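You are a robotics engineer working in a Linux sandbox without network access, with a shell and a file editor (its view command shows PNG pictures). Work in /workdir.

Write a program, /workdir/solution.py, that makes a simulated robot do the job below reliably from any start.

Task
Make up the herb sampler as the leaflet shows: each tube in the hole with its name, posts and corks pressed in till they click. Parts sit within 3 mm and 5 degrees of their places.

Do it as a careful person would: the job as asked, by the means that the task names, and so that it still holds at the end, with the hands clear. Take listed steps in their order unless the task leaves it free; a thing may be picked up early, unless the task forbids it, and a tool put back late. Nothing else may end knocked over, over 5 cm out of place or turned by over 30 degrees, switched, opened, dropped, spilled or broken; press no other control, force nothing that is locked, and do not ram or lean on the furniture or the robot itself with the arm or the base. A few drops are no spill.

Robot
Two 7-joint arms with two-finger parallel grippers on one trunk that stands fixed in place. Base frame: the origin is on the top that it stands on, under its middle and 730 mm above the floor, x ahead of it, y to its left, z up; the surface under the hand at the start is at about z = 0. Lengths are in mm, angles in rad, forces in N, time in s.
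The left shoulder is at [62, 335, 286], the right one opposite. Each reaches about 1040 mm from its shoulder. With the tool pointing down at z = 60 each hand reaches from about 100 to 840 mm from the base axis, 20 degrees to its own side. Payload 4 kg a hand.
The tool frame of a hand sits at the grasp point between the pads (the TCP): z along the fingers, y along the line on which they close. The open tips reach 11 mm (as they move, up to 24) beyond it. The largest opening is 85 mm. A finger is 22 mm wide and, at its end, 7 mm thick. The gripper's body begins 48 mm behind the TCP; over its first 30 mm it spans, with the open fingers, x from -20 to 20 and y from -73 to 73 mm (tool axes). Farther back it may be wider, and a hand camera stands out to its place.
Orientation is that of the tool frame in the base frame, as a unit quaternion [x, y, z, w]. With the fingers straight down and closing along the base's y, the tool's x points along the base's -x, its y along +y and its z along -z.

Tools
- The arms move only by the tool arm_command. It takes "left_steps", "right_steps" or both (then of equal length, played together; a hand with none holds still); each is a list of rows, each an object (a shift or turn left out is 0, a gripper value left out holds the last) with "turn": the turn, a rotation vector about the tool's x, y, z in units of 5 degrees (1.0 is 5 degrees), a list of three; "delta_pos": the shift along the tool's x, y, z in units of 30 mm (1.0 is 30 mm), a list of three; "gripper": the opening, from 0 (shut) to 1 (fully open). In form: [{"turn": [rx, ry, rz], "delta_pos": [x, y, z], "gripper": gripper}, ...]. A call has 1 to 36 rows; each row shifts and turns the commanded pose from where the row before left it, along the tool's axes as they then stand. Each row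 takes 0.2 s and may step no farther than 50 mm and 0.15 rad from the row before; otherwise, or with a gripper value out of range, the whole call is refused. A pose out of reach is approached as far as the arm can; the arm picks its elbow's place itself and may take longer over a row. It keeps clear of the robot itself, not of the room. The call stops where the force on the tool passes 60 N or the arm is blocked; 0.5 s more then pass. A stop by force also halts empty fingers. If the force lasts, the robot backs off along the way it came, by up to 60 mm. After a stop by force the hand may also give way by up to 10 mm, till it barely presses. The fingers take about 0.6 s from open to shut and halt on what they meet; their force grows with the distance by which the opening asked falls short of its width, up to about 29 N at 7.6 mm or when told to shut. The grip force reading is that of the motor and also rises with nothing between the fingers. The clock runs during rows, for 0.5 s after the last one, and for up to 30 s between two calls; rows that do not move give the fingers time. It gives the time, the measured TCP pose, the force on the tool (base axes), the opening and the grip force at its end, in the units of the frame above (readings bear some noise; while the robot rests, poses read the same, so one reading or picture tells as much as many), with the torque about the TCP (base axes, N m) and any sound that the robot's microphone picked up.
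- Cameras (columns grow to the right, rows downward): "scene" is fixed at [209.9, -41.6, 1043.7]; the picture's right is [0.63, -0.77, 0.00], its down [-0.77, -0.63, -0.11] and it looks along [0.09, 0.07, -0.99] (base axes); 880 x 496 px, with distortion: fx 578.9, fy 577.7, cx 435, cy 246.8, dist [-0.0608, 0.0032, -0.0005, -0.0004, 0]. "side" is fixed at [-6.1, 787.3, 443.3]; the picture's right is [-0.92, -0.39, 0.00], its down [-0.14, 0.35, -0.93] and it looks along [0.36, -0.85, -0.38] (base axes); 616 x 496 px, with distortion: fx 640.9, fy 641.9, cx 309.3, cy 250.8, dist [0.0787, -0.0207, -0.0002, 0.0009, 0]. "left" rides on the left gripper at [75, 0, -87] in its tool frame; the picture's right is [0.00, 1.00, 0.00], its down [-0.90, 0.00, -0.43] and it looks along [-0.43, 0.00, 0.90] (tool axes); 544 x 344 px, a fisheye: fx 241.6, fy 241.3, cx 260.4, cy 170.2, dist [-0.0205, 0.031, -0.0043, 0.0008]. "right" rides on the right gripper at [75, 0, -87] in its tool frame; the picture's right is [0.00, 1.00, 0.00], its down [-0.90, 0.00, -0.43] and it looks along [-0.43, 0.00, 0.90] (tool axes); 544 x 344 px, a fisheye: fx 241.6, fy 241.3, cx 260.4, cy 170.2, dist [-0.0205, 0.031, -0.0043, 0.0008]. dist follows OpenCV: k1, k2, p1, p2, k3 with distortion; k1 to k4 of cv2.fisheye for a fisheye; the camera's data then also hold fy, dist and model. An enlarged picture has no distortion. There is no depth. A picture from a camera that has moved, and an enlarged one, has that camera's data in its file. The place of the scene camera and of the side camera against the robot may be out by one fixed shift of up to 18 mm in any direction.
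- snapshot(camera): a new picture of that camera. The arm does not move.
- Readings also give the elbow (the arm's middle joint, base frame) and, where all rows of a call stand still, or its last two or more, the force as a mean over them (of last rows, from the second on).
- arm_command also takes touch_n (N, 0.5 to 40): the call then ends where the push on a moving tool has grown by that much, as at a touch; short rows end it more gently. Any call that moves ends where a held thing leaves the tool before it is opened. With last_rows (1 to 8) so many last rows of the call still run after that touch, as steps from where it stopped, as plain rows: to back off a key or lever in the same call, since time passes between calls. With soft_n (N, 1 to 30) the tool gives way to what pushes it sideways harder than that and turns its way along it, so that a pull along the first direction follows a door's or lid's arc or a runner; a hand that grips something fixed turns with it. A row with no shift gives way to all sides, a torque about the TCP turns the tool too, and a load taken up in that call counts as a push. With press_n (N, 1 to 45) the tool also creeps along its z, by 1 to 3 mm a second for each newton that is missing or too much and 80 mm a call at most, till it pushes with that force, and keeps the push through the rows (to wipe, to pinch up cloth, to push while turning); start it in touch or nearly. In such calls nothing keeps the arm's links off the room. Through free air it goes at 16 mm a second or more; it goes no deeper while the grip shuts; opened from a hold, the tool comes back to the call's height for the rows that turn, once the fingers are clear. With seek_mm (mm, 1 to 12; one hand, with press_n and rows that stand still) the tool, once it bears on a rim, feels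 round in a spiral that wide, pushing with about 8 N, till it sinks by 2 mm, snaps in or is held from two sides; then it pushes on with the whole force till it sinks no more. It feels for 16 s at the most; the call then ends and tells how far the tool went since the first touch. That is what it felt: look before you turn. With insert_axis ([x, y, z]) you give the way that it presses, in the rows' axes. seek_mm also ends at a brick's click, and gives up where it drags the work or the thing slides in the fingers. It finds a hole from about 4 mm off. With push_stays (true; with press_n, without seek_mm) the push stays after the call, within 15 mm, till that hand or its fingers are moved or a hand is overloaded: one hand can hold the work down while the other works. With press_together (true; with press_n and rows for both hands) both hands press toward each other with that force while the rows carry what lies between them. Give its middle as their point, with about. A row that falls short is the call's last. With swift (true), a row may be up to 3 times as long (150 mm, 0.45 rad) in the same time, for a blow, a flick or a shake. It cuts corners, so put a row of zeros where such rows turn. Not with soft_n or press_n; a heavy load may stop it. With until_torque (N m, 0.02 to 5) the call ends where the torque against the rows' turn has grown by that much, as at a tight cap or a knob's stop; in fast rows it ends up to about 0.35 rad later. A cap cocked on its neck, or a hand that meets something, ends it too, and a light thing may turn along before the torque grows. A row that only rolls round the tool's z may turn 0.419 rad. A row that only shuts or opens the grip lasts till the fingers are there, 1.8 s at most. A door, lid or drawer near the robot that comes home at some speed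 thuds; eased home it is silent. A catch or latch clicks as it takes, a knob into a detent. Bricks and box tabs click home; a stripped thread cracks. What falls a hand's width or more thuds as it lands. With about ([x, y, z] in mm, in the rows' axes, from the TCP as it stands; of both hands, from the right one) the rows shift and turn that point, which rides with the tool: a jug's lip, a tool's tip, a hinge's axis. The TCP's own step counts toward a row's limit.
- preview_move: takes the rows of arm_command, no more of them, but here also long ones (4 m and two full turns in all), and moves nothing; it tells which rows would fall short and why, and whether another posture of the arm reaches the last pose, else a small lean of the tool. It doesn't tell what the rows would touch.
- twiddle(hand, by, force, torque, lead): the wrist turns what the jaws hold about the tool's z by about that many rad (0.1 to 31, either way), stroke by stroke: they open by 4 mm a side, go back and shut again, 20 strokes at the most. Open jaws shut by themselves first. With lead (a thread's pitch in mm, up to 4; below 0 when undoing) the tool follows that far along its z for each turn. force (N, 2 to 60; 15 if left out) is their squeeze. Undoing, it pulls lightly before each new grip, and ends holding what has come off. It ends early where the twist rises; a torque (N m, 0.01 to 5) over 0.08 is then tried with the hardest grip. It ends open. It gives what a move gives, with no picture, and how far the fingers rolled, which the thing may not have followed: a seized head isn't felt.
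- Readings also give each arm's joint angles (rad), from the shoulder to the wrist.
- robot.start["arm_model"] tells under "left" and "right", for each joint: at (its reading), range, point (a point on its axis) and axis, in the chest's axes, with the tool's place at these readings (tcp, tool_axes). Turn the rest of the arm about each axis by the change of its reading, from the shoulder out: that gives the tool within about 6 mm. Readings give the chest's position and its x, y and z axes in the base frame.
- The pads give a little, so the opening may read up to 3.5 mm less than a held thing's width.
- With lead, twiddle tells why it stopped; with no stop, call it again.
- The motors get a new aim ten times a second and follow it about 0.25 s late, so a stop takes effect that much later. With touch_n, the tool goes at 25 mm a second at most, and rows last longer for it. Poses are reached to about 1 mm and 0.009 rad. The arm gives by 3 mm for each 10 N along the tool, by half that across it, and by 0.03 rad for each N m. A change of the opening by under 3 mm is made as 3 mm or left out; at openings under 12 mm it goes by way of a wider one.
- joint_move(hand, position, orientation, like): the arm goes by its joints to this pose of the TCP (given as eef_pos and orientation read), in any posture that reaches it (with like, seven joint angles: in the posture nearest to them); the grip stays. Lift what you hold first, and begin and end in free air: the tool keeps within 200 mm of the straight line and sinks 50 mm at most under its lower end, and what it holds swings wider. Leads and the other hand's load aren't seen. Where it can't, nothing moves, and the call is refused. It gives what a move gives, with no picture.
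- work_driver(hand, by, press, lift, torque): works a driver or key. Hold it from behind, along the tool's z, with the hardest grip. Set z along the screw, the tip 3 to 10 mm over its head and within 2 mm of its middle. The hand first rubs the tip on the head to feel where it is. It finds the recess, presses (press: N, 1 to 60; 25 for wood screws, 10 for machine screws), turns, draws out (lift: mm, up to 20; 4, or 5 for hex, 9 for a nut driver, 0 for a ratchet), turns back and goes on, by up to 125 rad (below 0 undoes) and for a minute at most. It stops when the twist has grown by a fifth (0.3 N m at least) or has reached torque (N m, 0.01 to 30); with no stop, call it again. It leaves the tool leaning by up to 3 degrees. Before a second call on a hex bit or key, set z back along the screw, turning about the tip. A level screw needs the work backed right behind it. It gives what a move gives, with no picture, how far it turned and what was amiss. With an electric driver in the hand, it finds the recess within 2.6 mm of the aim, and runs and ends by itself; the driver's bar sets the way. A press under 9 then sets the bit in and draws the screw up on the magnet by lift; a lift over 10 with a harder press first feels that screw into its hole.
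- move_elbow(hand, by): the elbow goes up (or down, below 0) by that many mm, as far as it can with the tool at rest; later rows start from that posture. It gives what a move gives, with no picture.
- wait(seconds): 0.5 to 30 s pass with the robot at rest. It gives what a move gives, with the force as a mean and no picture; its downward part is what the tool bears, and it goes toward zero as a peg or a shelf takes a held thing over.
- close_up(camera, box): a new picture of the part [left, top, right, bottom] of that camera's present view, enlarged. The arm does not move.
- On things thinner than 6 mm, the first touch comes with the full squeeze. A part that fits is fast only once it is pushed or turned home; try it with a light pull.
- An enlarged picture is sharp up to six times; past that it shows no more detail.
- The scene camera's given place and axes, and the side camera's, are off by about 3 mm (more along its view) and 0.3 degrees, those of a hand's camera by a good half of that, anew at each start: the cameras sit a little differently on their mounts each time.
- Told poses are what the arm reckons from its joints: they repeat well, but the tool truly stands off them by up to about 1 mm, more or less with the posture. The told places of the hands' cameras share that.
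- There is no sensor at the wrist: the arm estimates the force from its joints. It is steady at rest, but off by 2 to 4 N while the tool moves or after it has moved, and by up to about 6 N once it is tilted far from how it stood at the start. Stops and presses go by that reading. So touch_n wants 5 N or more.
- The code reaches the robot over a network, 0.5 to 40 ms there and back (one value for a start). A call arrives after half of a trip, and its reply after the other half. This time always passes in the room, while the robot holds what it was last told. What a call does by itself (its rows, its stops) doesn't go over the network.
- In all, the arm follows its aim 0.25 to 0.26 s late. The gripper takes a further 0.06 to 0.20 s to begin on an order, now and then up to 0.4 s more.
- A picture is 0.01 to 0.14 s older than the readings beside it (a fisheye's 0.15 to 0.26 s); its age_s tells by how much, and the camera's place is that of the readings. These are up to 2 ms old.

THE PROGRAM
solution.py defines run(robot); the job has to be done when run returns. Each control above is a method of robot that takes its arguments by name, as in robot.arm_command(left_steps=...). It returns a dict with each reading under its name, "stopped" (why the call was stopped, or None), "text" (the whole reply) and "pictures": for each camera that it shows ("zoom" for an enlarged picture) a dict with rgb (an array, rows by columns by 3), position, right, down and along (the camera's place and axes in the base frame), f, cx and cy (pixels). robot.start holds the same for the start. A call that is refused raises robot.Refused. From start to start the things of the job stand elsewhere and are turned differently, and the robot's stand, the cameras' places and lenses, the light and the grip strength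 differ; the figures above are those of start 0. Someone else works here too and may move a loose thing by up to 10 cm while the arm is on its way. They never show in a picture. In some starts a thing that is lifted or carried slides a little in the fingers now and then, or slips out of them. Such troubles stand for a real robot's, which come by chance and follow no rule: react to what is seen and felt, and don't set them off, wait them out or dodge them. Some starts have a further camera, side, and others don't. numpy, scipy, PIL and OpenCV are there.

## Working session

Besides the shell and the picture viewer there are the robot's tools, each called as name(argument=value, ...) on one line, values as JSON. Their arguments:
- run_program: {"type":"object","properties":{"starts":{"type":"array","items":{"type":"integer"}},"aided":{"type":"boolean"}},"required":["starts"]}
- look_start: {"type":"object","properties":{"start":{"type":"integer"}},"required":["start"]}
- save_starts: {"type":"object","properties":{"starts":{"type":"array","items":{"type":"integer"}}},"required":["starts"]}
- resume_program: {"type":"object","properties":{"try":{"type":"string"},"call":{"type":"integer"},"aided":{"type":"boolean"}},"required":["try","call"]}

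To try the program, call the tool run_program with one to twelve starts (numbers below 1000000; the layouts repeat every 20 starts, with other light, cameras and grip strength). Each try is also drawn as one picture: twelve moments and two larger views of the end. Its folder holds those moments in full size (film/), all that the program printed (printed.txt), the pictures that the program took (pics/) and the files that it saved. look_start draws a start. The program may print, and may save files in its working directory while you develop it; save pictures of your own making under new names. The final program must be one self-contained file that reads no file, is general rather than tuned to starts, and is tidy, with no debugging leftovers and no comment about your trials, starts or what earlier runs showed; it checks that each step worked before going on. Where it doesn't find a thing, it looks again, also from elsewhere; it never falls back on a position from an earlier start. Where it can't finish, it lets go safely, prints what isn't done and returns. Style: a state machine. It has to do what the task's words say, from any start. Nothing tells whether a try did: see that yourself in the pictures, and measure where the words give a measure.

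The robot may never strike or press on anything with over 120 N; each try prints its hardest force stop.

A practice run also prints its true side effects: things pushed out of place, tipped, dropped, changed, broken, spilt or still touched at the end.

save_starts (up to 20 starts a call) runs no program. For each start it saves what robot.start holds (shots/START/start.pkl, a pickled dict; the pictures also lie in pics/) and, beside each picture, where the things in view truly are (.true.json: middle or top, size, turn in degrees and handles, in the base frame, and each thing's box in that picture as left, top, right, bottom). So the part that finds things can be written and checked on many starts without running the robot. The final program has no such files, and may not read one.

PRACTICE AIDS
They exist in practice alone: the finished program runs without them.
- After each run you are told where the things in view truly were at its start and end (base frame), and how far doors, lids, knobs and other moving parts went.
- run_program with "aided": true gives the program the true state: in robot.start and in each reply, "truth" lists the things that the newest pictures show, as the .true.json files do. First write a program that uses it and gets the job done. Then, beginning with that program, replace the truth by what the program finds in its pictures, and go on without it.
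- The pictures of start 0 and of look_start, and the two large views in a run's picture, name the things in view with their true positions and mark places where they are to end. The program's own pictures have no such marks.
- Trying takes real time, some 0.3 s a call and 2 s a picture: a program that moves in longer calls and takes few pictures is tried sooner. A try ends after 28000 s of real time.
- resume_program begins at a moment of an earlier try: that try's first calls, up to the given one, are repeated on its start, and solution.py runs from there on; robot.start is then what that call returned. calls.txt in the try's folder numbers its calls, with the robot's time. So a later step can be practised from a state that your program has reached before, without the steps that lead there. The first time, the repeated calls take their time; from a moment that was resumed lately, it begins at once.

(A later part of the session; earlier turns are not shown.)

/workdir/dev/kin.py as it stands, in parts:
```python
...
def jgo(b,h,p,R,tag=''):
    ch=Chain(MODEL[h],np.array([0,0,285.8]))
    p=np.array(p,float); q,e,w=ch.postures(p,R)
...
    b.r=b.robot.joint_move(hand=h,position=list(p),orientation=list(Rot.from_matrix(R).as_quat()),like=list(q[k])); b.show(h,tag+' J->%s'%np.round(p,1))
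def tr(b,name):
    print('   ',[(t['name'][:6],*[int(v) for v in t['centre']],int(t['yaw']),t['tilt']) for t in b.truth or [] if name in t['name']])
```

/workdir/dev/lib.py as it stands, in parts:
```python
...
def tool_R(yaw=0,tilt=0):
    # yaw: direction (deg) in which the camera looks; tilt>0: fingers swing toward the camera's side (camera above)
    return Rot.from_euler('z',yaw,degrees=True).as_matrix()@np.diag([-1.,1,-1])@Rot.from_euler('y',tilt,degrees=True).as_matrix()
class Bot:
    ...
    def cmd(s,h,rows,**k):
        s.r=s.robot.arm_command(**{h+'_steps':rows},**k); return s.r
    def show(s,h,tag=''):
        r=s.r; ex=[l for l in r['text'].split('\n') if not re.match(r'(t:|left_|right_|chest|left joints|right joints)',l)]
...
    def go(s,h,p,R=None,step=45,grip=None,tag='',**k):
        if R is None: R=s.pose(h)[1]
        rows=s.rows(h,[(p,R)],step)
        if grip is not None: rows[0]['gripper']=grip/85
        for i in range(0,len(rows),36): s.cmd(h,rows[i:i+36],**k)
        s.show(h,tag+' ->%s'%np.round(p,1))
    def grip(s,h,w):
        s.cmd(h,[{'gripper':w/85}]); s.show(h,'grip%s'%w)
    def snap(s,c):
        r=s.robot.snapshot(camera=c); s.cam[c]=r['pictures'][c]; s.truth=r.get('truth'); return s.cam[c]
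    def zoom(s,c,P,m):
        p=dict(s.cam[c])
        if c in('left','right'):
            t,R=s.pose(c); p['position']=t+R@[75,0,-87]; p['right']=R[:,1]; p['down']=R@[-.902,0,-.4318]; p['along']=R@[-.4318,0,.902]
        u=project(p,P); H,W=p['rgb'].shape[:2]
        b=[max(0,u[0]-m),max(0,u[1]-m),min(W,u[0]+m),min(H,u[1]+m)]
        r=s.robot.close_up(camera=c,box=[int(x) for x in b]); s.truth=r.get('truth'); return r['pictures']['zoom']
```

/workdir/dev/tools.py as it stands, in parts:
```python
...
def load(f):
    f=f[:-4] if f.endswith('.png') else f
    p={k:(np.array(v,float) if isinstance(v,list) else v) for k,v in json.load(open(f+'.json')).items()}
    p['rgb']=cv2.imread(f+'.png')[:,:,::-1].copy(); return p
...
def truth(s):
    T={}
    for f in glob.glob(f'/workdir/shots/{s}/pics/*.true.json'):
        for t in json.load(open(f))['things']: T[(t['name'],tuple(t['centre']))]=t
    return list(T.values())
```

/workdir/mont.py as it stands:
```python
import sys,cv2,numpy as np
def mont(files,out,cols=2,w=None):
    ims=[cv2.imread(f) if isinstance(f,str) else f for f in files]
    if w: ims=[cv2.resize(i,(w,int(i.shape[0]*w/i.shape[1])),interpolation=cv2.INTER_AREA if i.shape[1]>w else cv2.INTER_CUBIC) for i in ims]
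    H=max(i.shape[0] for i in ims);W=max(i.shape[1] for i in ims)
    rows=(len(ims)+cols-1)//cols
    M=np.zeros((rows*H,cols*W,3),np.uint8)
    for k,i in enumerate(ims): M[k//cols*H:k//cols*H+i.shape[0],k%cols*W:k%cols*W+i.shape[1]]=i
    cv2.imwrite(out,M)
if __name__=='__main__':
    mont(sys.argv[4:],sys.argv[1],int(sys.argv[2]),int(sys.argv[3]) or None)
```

View /workdir/pics/a.png

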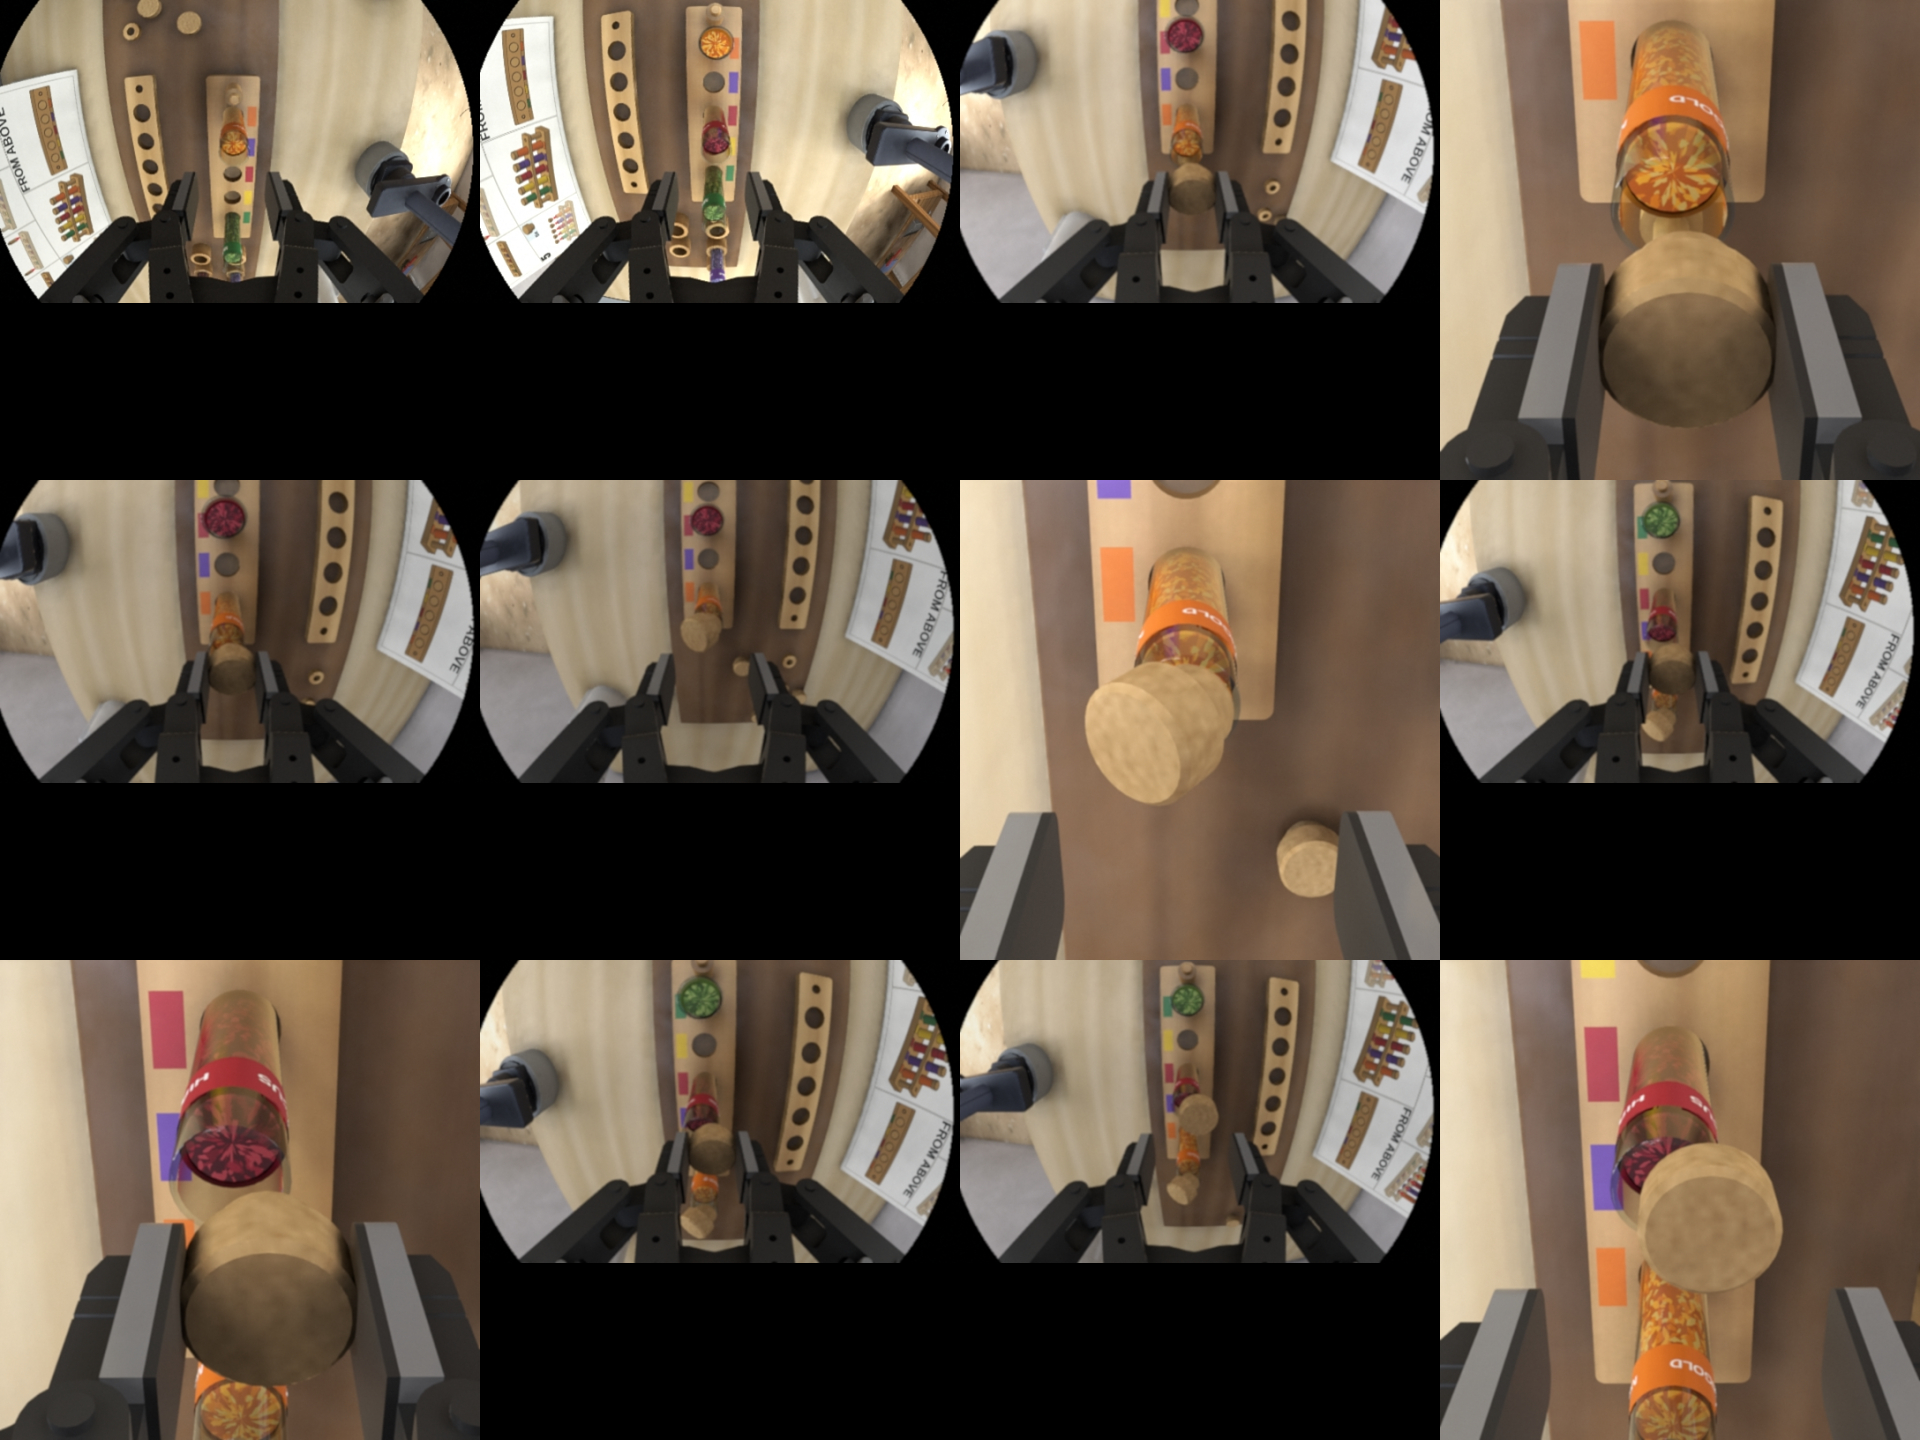

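```bash
cd /workdir; ls; ls dev runs; cat dev/lib.py; cat dev/kin.py; cat dev/tools.py; cat dev/last.sh
```

```text
dev
mont.py
pics
runs
shots
solution.py
start0
tab.py
dev:
e1.py
e2.py
kin.py
last.sh
lib.py
meas.py
model.py
tools.py

runs:
002_start1
003_start1
004_start1
005_start1
006_start1
007_start1
008_start1
009_start1
010_start1
011_start1
012_start1
import numpy as np, cv2, time, pickle, re
from scipy.spatial.transform import Rotation as Rot
np.set_printoptions(precision=2,suppress=True,linewidth=200)
def unit(v): v=np.asarray(v,float); return v/np.linalg.norm(v)
def project(p,P):
    d=np.asarray(P,float)-p['position']
    c=d@np.array([p['right'],p['down'],p['along']]).T
    if p.get('model')=='fisheye':
        r=np.hypot(c[...,0],c[...,1])+1e-9; th=np.arctan2(r,c[...,2]); k=p['dist']; t2=th*th
        s=th*(1+t2*(k[0]+t2*(k[1]+t2*(k[2]+t2*k[3]))))/r
        x,y=c[...,0]*s,c[...,1]*s
    else:
        x,y=c[...,0]/c[...,2],c[...,1]/c[...,2]
        if p.get('dist') is not None:
            k1,k2,p1,p2,k3=p['dist']; r2=x*x+y*y; g=1+r2*(k1+r2*(k2+r2*k3))
            x,y=x*g+2*p1*x*y+p2*(r2+2*x*x),y*g+p1*(r2+2*y*y)+2*p2*x*y
    return np.stack([x*p['f']+p['cx'],y*p.get('fy',p['f'])+p['cy']],-1)
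def tool_R(yaw=0,tilt=0):
    # yaw: direction (deg) in which the camera looks; tilt>0: fingers swing toward the camera's side (camera above)
    return Rot.from_euler('z',yaw,degrees=True).as_matrix()@np.diag([-1.,1,-1])@Rot.from_euler('y',tilt,degrees=True).as_matrix()
class Bot:
    def __init__(s,robot):
        s.robot=robot; s.r=robot.start; s.cam=dict(robot.start.get('pictures',{})); s.n=0
    def pose(s,h): return np.array(s.r[h+'_eef_pos']),Rot.from_quat(s.r[h+'_orientation']).as_matrix()
    def rows(s,h,way,step=45,ang=0.14):
        p,R=s.pose(h); out=[]
        for p1,R1 in way:
            p1=np.array(p1,float); w=Rot.from_matrix(R.T@R1).as_rotvec(); d=p1-p
            n=max(1,int(np.ceil(max(np.linalg.norm(d)/step,np.linalg.norm(w)/ang))))
            for i in range(n):
                out.append({'delta_pos':list(R.T@d/n/30),'turn':list(w/n/np.radians(5))})
                R=R@Rot.from_rotvec(w/n).as_matrix()
            p=p1
        return out
    def cmd(s,h,rows,**k):
        s.r=s.robot.arm_command(**{h+'_steps':rows},**k); return s.r
    def show(s,h,tag=''):
        r=s.r; ex=[l for l in r['text'].split('\n') if not re.match(r'(t:|left_|right_|chest|left joints|right joints)',l)]
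        print(tag,'t',r['t'],r[h+'_eef_pos'],'F',r[h+'_ft_force'],'w',r[h+'_gripper_width'],r[h+'_grip_force'],[e[:60] for e in ex])
    def go(s,h,p,R=None,step=45,grip=None,tag='',**k):
        if R is None: R=s.pose(h)[1]
        rows=s.rows(h,[(p,R)],step)
        if grip is not None: rows[0]['gripper']=grip/85
        for i in range(0,len(rows),36): s.cmd(h,rows[i:i+36],**k)
        s.show(h,tag+' ->%s'%np.round(p,1))
    def grip(s,h,w):
        s.cmd(h,[{'gripper':w/85}]); s.show(h,'grip%s'%w)
    def snap(s,c):
        r=s.robot.snapshot(camera=c); s.cam[c]=r['pictures'][c]; s.truth=r.get('truth'); return s.cam[c]
    def zoom(s,c,P,m):
        p=dict(s.cam[c])
        if c in('left','right'):
            t,R=s.pose(c); p['position']=t+R@[75,0,-87]; p['right']=R[:,1]; p['down']=R@[-.902,0,-.4318]; p['along']=R@[-.4318,0,.902]
        u=project(p,P); H,W=p['rgb'].shape[:2]
        b=[max(0,u[0]-m),max(0,u[1]-m),min(W,u[0]+m),min(H,u[1]+m)]
        r=s.robot.close_up(camera=c,box=[int(x) for x in b]); s.truth=r.get('truth'); return r['pictures']['zoom']

class Chain:
    """One arm's joints: forward kinematics and the postures that reach a pose."""
    UPPER, FORE, WRIST = 420.8, 314.4, 309.5

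    def __init__(self, model, chest):
        self.at = np.array(model['at'])
        self.range = np.array(model['range'])
        self.points = np.array(model['point']) + chest
        self.axes = np.array([unit(a) for a in model['axis']])
        self.tcp = np.array(model['tcp']) + chest
        self.frame = np.array(model['tool_axes']).T
        points, axes, _, frame = self.forward(np.zeros((1, 7)))
        self.signs = np.sign(axes[0, :, 1] + axes[0, :, 2])
        self.shoulder = np.r_[points[0, 0, :2], points[0, 1, 2]]
        self.upright = frame[0]

    def forward(self, q):
        R, t = np.tile(np.eye(3), (len(q), 1, 1)), np.zeros((len(q), 3))
        points, axes = [], []
        for angle, point, axis in zip((q - self.at).T, self.points, self.axes):
            points.append(R @ point + t)
            axes.append(R @ axis)
            R = R @ Rot.from_rotvec(np.outer(angle, axis)).as_matrix()
            t = points[-1] - R @ point
        return np.stack(points, 1), np.stack(axes, 1), R @ self.tcp + t, R @ self.frame

    def postures(self, p, R):
        """Joint angles, elbows and the wrist for a fan of elbow places; None out of reach."""
        wrist = p - self.WRIST * R[:, 2]
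        d = np.linalg.norm(wrist - self.shoulder)
        bend = (d * d - self.UPPER ** 2 - self.FORE ** 2) / (2 * self.UPPER * self.FORE)
        if abs(bend) > 0.99:
            return None
        line = (wrist - self.shoulder) / d
        side = unit(np.cross([0, 0, 1], line))
        swivel = np.radians(np.arange(-70, 71, 10))[:, None]
        along = (d * d + self.UPPER ** 2 - self.FORE ** 2) / (2 * d)
        out = np.cos(swivel) * np.cross(line, side) + np.sin(swivel) * side
        elbow = self.shoulder + along * line + np.sqrt(self.UPPER ** 2 - along ** 2) * out
        z, y = (elbow - self.shoulder) / self.UPPER, np.cross(out, line)
        upper = Rot.from_matrix(np.stack([np.cross(y, z), y, z], -1))
        fore = upper * Rot.from_rotvec([0, np.arccos(bend), 0])
        hand = fore.inv() * Rot.from_matrix(R @ self.upright.T)
        q = np.c_[upper.as_euler('ZYZ'), np.full(len(z), np.arccos(bend)), hand.as_euler('ZYZ')]
        return q * self.signs, elbow, wrist

    def margin(self, q):
        return np.minimum(q - self.range[:, 0], self.range[:, 1] - q).min(-1)

def jgo(b,h,p,R,tag=''):
    ch=Chain(MODEL[h],np.array([0,0,285.8]))
    p=np.array(p,float); q,e,w=ch.postures(p,R)
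    cost=-np.minimum(ch.margin(q),0.5)+0.001*np.abs(np.arange(-70,71,10))+0.05*np.abs(q-b.r[h+'_joint angles']).max(1)
    k=np.argmin(cost); pass
    b.r=b.robot.joint_move(hand=h,position=list(p),orientation=list(Rot.from_matrix(R).as_quat()),like=list(q[k])); b.show(h,tag+' J->%s'%np.round(p,1))
def tr(b,name):
    print('   ',[(t['name'][:6],*[int(v) for v in t['centre']],int(t['yaw']),t['tilt']) for t in b.truth or [] if name in t['name']])
import json,glob,sys,os
sys.path.insert(0,'/workdir'); sys.path.insert(0,'/workdir/dev')
import numpy as np, cv2
from lib import project
from mont import mont
def load(f):
    f=f[:-4] if f.endswith('.png') else f
    p={k:(np.array(v,float) if isinstance(v,list) else v) for k,v in json.load(open(f+'.json')).items()}
    p['rgb']=cv2.imread(f+'.png')[:,:,::-1].copy(); return p
def ortho(p,x0,x1,y0,y1,z,s):
    X,Y=np.meshgrid(np.arange(x1,x0,-1/s),np.arange(y1,y0,-1/s),indexing='ij')
    u=project(p,np.stack([X,Y,0*X+z],-1)).astype(np.float32)
    return cv2.remap(p['rgb'],u[...,0],u[...,1],cv2.INTER_LINEAR)
def truth(s):
    T={}
    for f in glob.glob(f'/workdir/shots/{s}/pics/*.true.json'):
        for t in json.load(open(f))['things']: T[(t['name'],tuple(t['centre']))]=t
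    return list(T.values())
#!/bin/bash
# show the newest try: printed text and a montage of its pictures
cd /workdir; D=$(ls -d runs/* | tail -1); echo $D; date; cut -c1-${W:-400} $D/printed.txt | tail -${N:-45}; cd $D/pics; python3 /workdir/mont.py /workdir/pics/a.png ${C:-4} ${S:-440} $(ls *.png | grep -v ^000 | tail -${P:-12})
```

```bash
cd /workdir; cat dev/e2.py; cat dev/meas.py; cat tab.py; head -c 1500 dev/model.py
```

```text
def run(robot):
    b=Bot(robot); h='left'; R=tool_R(90)
    def tube(P,y,off=0):
        if P:
            b.go(h,P+[200],R); b.go(h,P+[150],R); b.go(h,P+[122],R,step=10,touch_n=8); b.grip(h,0)
        b.go(h,list(b.pose(h)[0][:2])+[265],R); b.go(h,[272+off,y,265],R); b.go(h,[272+off,y,215],R)
        b.go(h,[272+off,y,120],R,step=5,touch_n=6)
        if b.pose(h)[0][2]>140:
            b.cmd(h,[{}]*8,press_n=8,seek_mm=4); print(b.r['stopped']); b.show(h,'seek')
        b.grip(h,42); b.go(h,[272,y,200],R); b.snap(h); tr(b,'tube'); tr(b,'base')
    tube(None,-92)
    tube([330,250],-8,2.5)
    jgo(b,h,[400,350,300],tool_R(90))
    h='right'; R=tool_R(-90)
    b.grip(h,44)
    for P,y,off in (([370,-237],-92,0),([320,-210],-8,2.0)):
        jgo(b,h,P+[150],R); b.go(h,P+[70],R); b.go(h,P+[46],R,step=10,touch_n=8); b.grip(h,0)
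        b.go(h,P+[200],R)
        b.go(h,[272+off,y,190],R); b.snap(h); b.zoom(h,[272,y,145],70)
        b.go(h,[272+off,y,150],R,step=3,touch_n=5); b.snap(h); tr(b,'cork')
        for f in (5,8,12,16,20):
            b.cmd(h,[{}]*8,press_n=f); b.show(h,'press%d'%f)
            if 'heard' in b.r['text']: break
        b.grip(h,44); b.go(h,[272,y,220],R); b.snap(h); b.zoom(h,[272,y,145],70); tr(b,'cork'); tr(b,'base')
from tools import *
from scipy.optimize import least_squares
def unit(v): return v/np.linalg.norm(v)
def circles(prof,c,a,n=90):
    e1=unit(np.cross(a,[.3,.5,.8]));e2=np.cross(a,e1); t=np.linspace(0,2*np.pi,n)
    return [c+h*a+r*(np.outer(np.cos(t),e1)+np.outer(np.sin(t),e2)) for h,r in prof]
def draw(p,curves,s=2,im=None):
    if im is None: im=cv2.resize(p['rgb'][:,:,::-1],None,fx=s,fy=s,interpolation=cv2.INTER_CUBIC)
    for C in curves:
        for u in (project(p,C)+.5)*s-.5: cv2.circle(im,(int(u[0]*16),int(u[1]*16)),14,(255,0,0),-1,cv2.LINE_AA,4)
    return im
def sideview(p,c,a,w=45,s=12):
    # resample on the plane through the axis that faces the eye
    e=unit(np.cross(a,p['position']-c))
    H,Rr=np.meshgrid(np.arange(w,-w,-1/s),np.arange(-22,22,1/s),indexing='ij')
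    u=project(p,c+H[...,None]*a+Rr[...,None]*e).astype(np.float32)
    im=cv2.remap(p['rgb'][:,:,::-1],u[...,0],u[...,1],cv2.INTER_CUBIC)
    for h in range(-w,w,5):
        cv2.line(im,(0,int((w-h)*s)),(20,int((w-h)*s)),(255,255,0),1); cv2.putText(im,str(h),(22,int((w-h)*s)+4),0,.4,(255,255,0))
    for r in range(-20,22,5): cv2.line(im,(int((22+r)*s),0),(int((22+r)*s),20),(255,255,0),1)
    return im
if __name__=='__main__':
    D='/workdir/runs/005_start1/pics/'
    p=load(D+'019_zoom'); a=np.array([np.cos(np.radians(26)),np.sin(np.radians(26)),0])
    ims=[sideview(p,np.array([315,-296,19.]),a)]
    p=load(D+'024_zoom'); ims.append(sideview(p,np.array([320,-210,22.5]),np.array([0,0,1.])))
    p=load('/workdir/runs/003_start1/pics/010_zoom'); ims.append(sideview(p,np.array([260,310,95.]),np.array([0,0,1.])))
    ims.append(sideview(p,np.array([260,310,35.]),np.array([0,0,1.])))
    mont(ims,'/workdir/pics/a.png',4)
import json,glob,pickle
for s in range(20):
    T={}
    for f in glob.glob(f'shots/{s}/pics/*.true.json'):
        for t in json.load(open(f))['things']:
            T[(t['name'],tuple(t['centre']))]=t
    st=pickle.load(open(f'shots/{s}/start.pkl','rb'))
    print('==',s,list(st['pictures']),st['left_eef_pos'],st['right_eef_pos'], st['pictures']['scene']['position'], st['chest position'])
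    for k in sorted(T):
        t=T[k]; print('  ',t['name'],t['centre'],t['size'],t['yaw'],t['tilt'],t['foot_top_z'])
MODEL={'left': {'at': [0.42865, 0.20106, -0.29915, 1.48039, 0.05899, 1.46904, 2.41257], 'range': [[-3.05433, 3.05433], [-2.19911, 2.19911], [-3.05433, 3.05433], [0.03491, 2.53073], [-3.05433, 3.05433], [-2.04204, 2.04204], [-3.05433, 3.05433]], 'point': [[60.0, 330.0, -128.3], [62.2, 334.9, 0.0], [103.1, 323.2, 206.2], [137.1, 301.0, 412.7], [287.7, 158.2, 391.9], [366.2, 88.0, 381.1], [366.1, 87.8, 213.7]], 'axis': [[0.0, 0.0, -1.0], [0.4156, 0.9096, 0.0], [0.1817, -0.083, 0.9798], [0.6598, 0.7491, -0.0589], [0.7425, -0.662, -0.1016], [0.6655, 0.7464, -0.0002], [-0.0002, -0.0001, -1.0]], 'slides': [False, False, False, False, False, False, False], 'tcp': [366.0, 87.8, 71.6], 'tool_axes': [[-1.0, -0.0008, 0.0002], [-0.0008, 1.0, -0.0001], [-0.0002, -0.0001, -1.0]]}, 'right': {'at': [2.03348, -0.65781, 1.35036, 1.6647, 0.64001, 1.62909, 2.44608], 'range': [[-3.05433, 3.05433], [-2.19911, 2.19911], [-3.05433, 3.05433], [0.03491, 2.53073], [-3.05433, 3.05433], [-2.04204, 2.04204], [-3.05433, 3.05433]], 'point': [[60.0, -330.0, -128.3], [64.8, -327.6, 0.0], [127.9, -439.8, 166.5], [181.9, -551.2, 336.8], [338.3, -414.2, 352.9], [419.4, -346.4, 359.1], [419.3, -346.1, 191.7]], 'axis': [[0.0, 0.0, 1.0], [-0.8949, -0.4463, 0.0], [-0.2728, 0.5471, -0.7914], [-0.5403, 0.5935, 0.5965], [-0.767, -0.639, -0.0589], [-0.6401, 0.7683, 0.0004], [-0.0002, -0.0007, 1.0]], 'slides': [False, False, False, False, False, False, False], 'tcp': [419.4, -346.0, 49.6], 'tool_axes': [[-1.0, 0.0008, -0.
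```

View /workdir/start0/pics/000_scene.png

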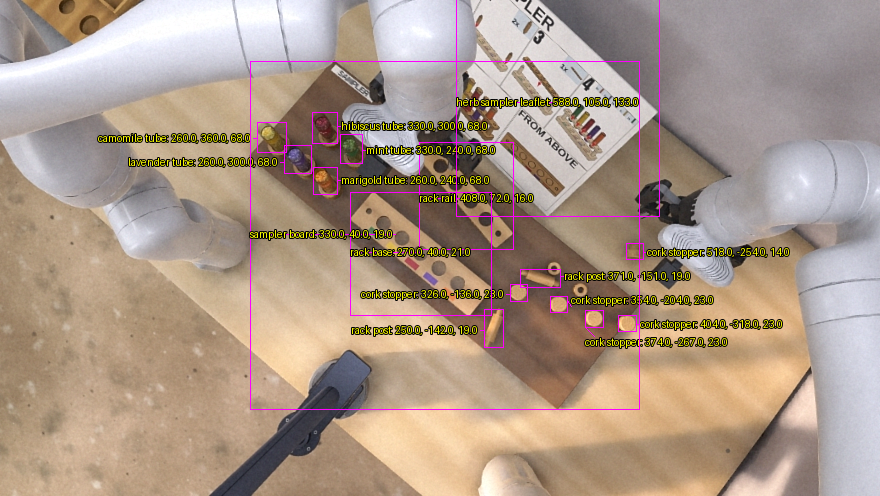

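```bash
cd /workdir; python3 - <<'E'
import sys; sys.path.insert(0,'dev')
from tools import *
import pickle
for s in range(20):
    T=truth(s); st=pickle.load(open(f'shots/{s}/start.pkl','rb'))
    b=[t for t in T if 'board' in t['name']][0]['centre']
    f=lambda n,yaw=False:' '.join('(%d,%d,%d%s%s)'%(*t['centre'],(' y%d'%t['yaw'] if yaw else ''),(' T%d'%t['tilt'] if t['tilt'] and n=='cork' else '')) for t in T if n in t['name'])
    print(s,'b',b[:2],'side' in st['pictures'],'rail',f('rail',1),'post',f('post',1),'cork',f('cork'))
E
```

```text
0 b [330.0, 40.0] True rail (408,72,16 y-101) post (371,-151,19 y-162) (250,-142,19 y113) cork (404,-318,23) (354,-204,23) (374,-267,23) (326,-136,23) (518,-254,14 T90)
1 b [330.0, -10.0] True rail (390,-10,16 y-90) post (438,-151,19 y106) (315,-296,19 y116) cork (370,-237,23) (362,-328,23) (433,-286,23) (320,-210,23) (461,-345,13)
2 b [330.0, 40.0] True rail (390,40,16 y-90) post (448,1,19 y-144) (329,-256,19 y90) cork (379,-277,23) (249,-148,23) (507,-260,13 T180) (333,-24,23) (348,-373,13 T180)
3 b [330.0, 90.0] True rail (434,176,16 y-93) post (347,-64,19 y-127) (396,-227,19 y-173) cork (271,-76,23) (322,-203,23) (373,-136,23) (468,5,14 T90) (439,-250,23)
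4 b [330.0, 40.0] True rail (390,40,16 y-90) post (338,-87,19 y-180) (377,-265,19 y148) cork (282,-203,23) (340,-309,23) (396,-310,23) (335,81,23) (377,-189,23)
5 b [330.0, 40.0] True rail (402,79,16 y-83) post (499,-194,9 y-50) (391,-193,19 y91) cork (335,-343,14 T90) (255,-220,23) (444,-210,23) (333,-148,23) (327,-261,23)
6 b [330.0, 40.0] True rail (417,187,16 y80) post (393,-98,19 y-125) (272,-126,19 y-133) cork (408,-266,23) (393,-331,13) (286,-266,23) (436,-22,23) (280,-381,13 T180)
7 b [330.0, 40.0] True rail (366,-13,16 y93) post (438,-42,19 y-137) (429,-188,19 y167) cork (254,-211,23) (403,-334,13 T68) (260,-266,23) (449,14,23) (292,-314,23)
8 b [280.0, 90.0] True rail (340,90,16 y-90) post (283,30,19 y153) (259,-258,19 y-151) cork (228,-133,23) (376,-261,23) (343,-138,23) (461,-112,13 T180) (310,-218,23)
9 b [330.0, -60.0] True rail (412,112,16 y-95) post (424,-125,19 y140) (363,-380,19 y164) cork (347,-309,23) (287,-332,23) (424,-343,23) (308,-238,23) (335,-474,13 T180)
10 b [330.0, 40.0] True rail (390,40,16 y-90) post (339,33,19 y-142) (310,-237,19 y131) cork (310,-309,23) (265,-149,23) (255,-280,23) (335,-157,23) (402,-334,13 T68)
11 b [330.0, -60.0] True rail (416,19,16 y99) post (472,-268,9 y-20) (285,-340,19 y156) cork (267,-253,23) (378,-390,23) (378,-318,23) (466,-171,13 T68) (318,-394,23)
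12 b [330.0, -60.0] True rail (390,-60,16 y-90) post (372,-224,19 y-171) (250,-350,19 y159) cork (500,-395,13 T180) (277,-225,23) (392,-415,23) (320,-260,23) (335,-347,23)
13 b [330.0, 90.0] True rail (407,188,16 y-98) post (386,-132,19 y-136) (267,-323,9 y89) cork (325,-164,23) (446,-221,23) (336,-288,14 T90) (335,-50,23) (302,-116,23)
14 b [330.0, 40.0] True rail (390,40,16 y-90) post (341,-59,19 y153) (363,-200,19 y157) cork (409,-293,23) (338,-300,23) (273,-237,23) (448,-1,23) (286,-160,23)
15 b [330.0, 90.0] True rail (448,213,16 y87) post (496,-87,9 y162) (357,-258,19 y170) cork (385,-144,23) (405,-241,23) (298,-103,23) (344,-34,23) (326,-208,23)
16 b [280.0, 40.0] True rail (340,40,16 y-90) post (333,-118,19 y123) (287,-258,19 y-105) cork (370,-206,23) (415,-258,13 T67) (218,-282,23) (414,-131,13 T67) (339,-315,23)
17 b [280.0, 40.0] True rail (307,74,16 y-90) post (323,-138,19 y93) (359,-267,19 y129) cork (391,-208,23) (306,-285,23) (205,-280,23) (410,-129,13) (241,-231,23)
18 b [330.0, 90.0] True rail (412,258,16 y97) post (366,-2,19 y133) (439,-253,19 y-156) cork (399,-146,23) (255,-170,23) (288,-226,23) (440,-85,23) (302,-102,23)
19 b [330.0, 40.0] True rail (390,40,16 y-90) post (312,-129,19 y143) (428,-313,19 y164) cork (356,-293,23) (425,-259,23) (271,-316,23) (471,-80,13 T68) (332,-184,23)
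```

```bash
cd /workdir; python3 mont.py pics/a.png 3 640 $(for i in 1 2 3 4 5 6 7 8 9; do echo shots/$i/pics/*scene.png; done); ls shots/1/pics
```

```text
000_left.json
000_left.png
000_left.true.json
000_right.json
000_right.png
000_right.true.json
000_scene.json
000_scene.png
000_scene.true.json
000_side.json
000_side.png
000_side.true.json
```

View /workdir/pics/a.png

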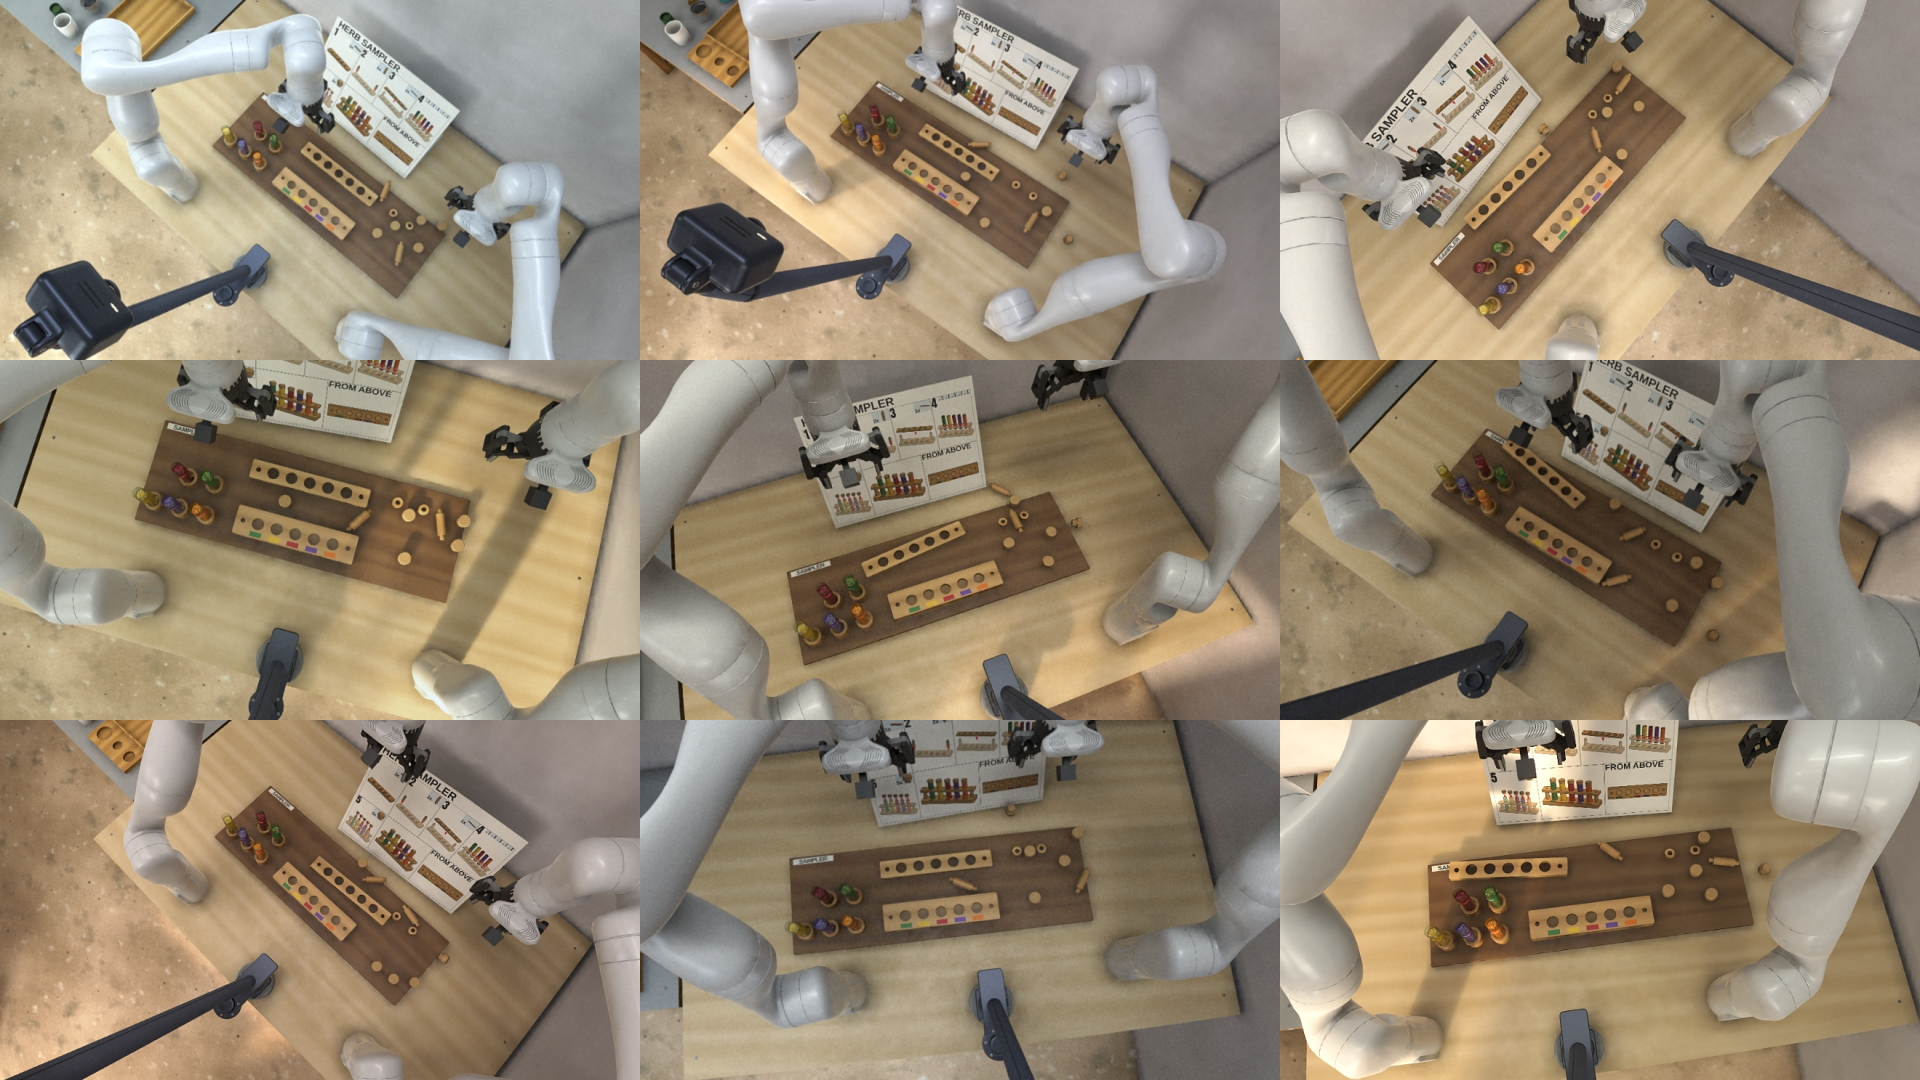

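```bash
cd /workdir/dev; cat > e2.py <<'E'
def run(robot):
    b=Bot(robot)
    jgo(b,'left',[330,520,350],tool_R(90))
    h='right'; R=tool_R(-90)
    b.grip(h,44)
    for P,T,off,seek in (([370,-237],[330,250],0,0),([320,-210],[260,250],1.5,0),([362,-328],[330,190],3.0,1),([433,-286],[260,190],2.2,0)):
        if off==0: jgo(b,h,P+[150],R)
        else: b.go(h,P+[220],R)
        b.go(h,P+[70],R); b.go(h,P+[46],R,step=10,touch_n=8); b.grip(h,0)
        b.go(h,P+[200],R)
        T=[T[0]+off,T[1]]
        b.go(h,T+[200],R); b.go(h,T+[170],R); b.snap(h); b.zoom(h,T+[135],50)
        b.go(h,T+[140],R,step=2,touch_n=5); b.snap(h); b.zoom(h,T+[135],50); tr(b,'cork'); tr(b,'tube')
        if seek:
            b.cmd(h,[{}]*8,press_n=18,seek_mm=4); b.show(h,'seek'); print(b.r['stopped'])
        else:
          for f in (6,10,14,18,22):
            b.cmd(h,[{}]*6,press_n=f); b.show(h,'press%d'%f)
            if 'heard' in b.r['text']: break
        b.grip(h,44); b.go(h,T+[220],R); b.snap(h); b.zoom(h,T+[135],50); tr(b,'cork'); tr(b,'tube')
E
cat lib.py model.py kin.py e2.py > ../solution.py
```

```text
(no output)
```

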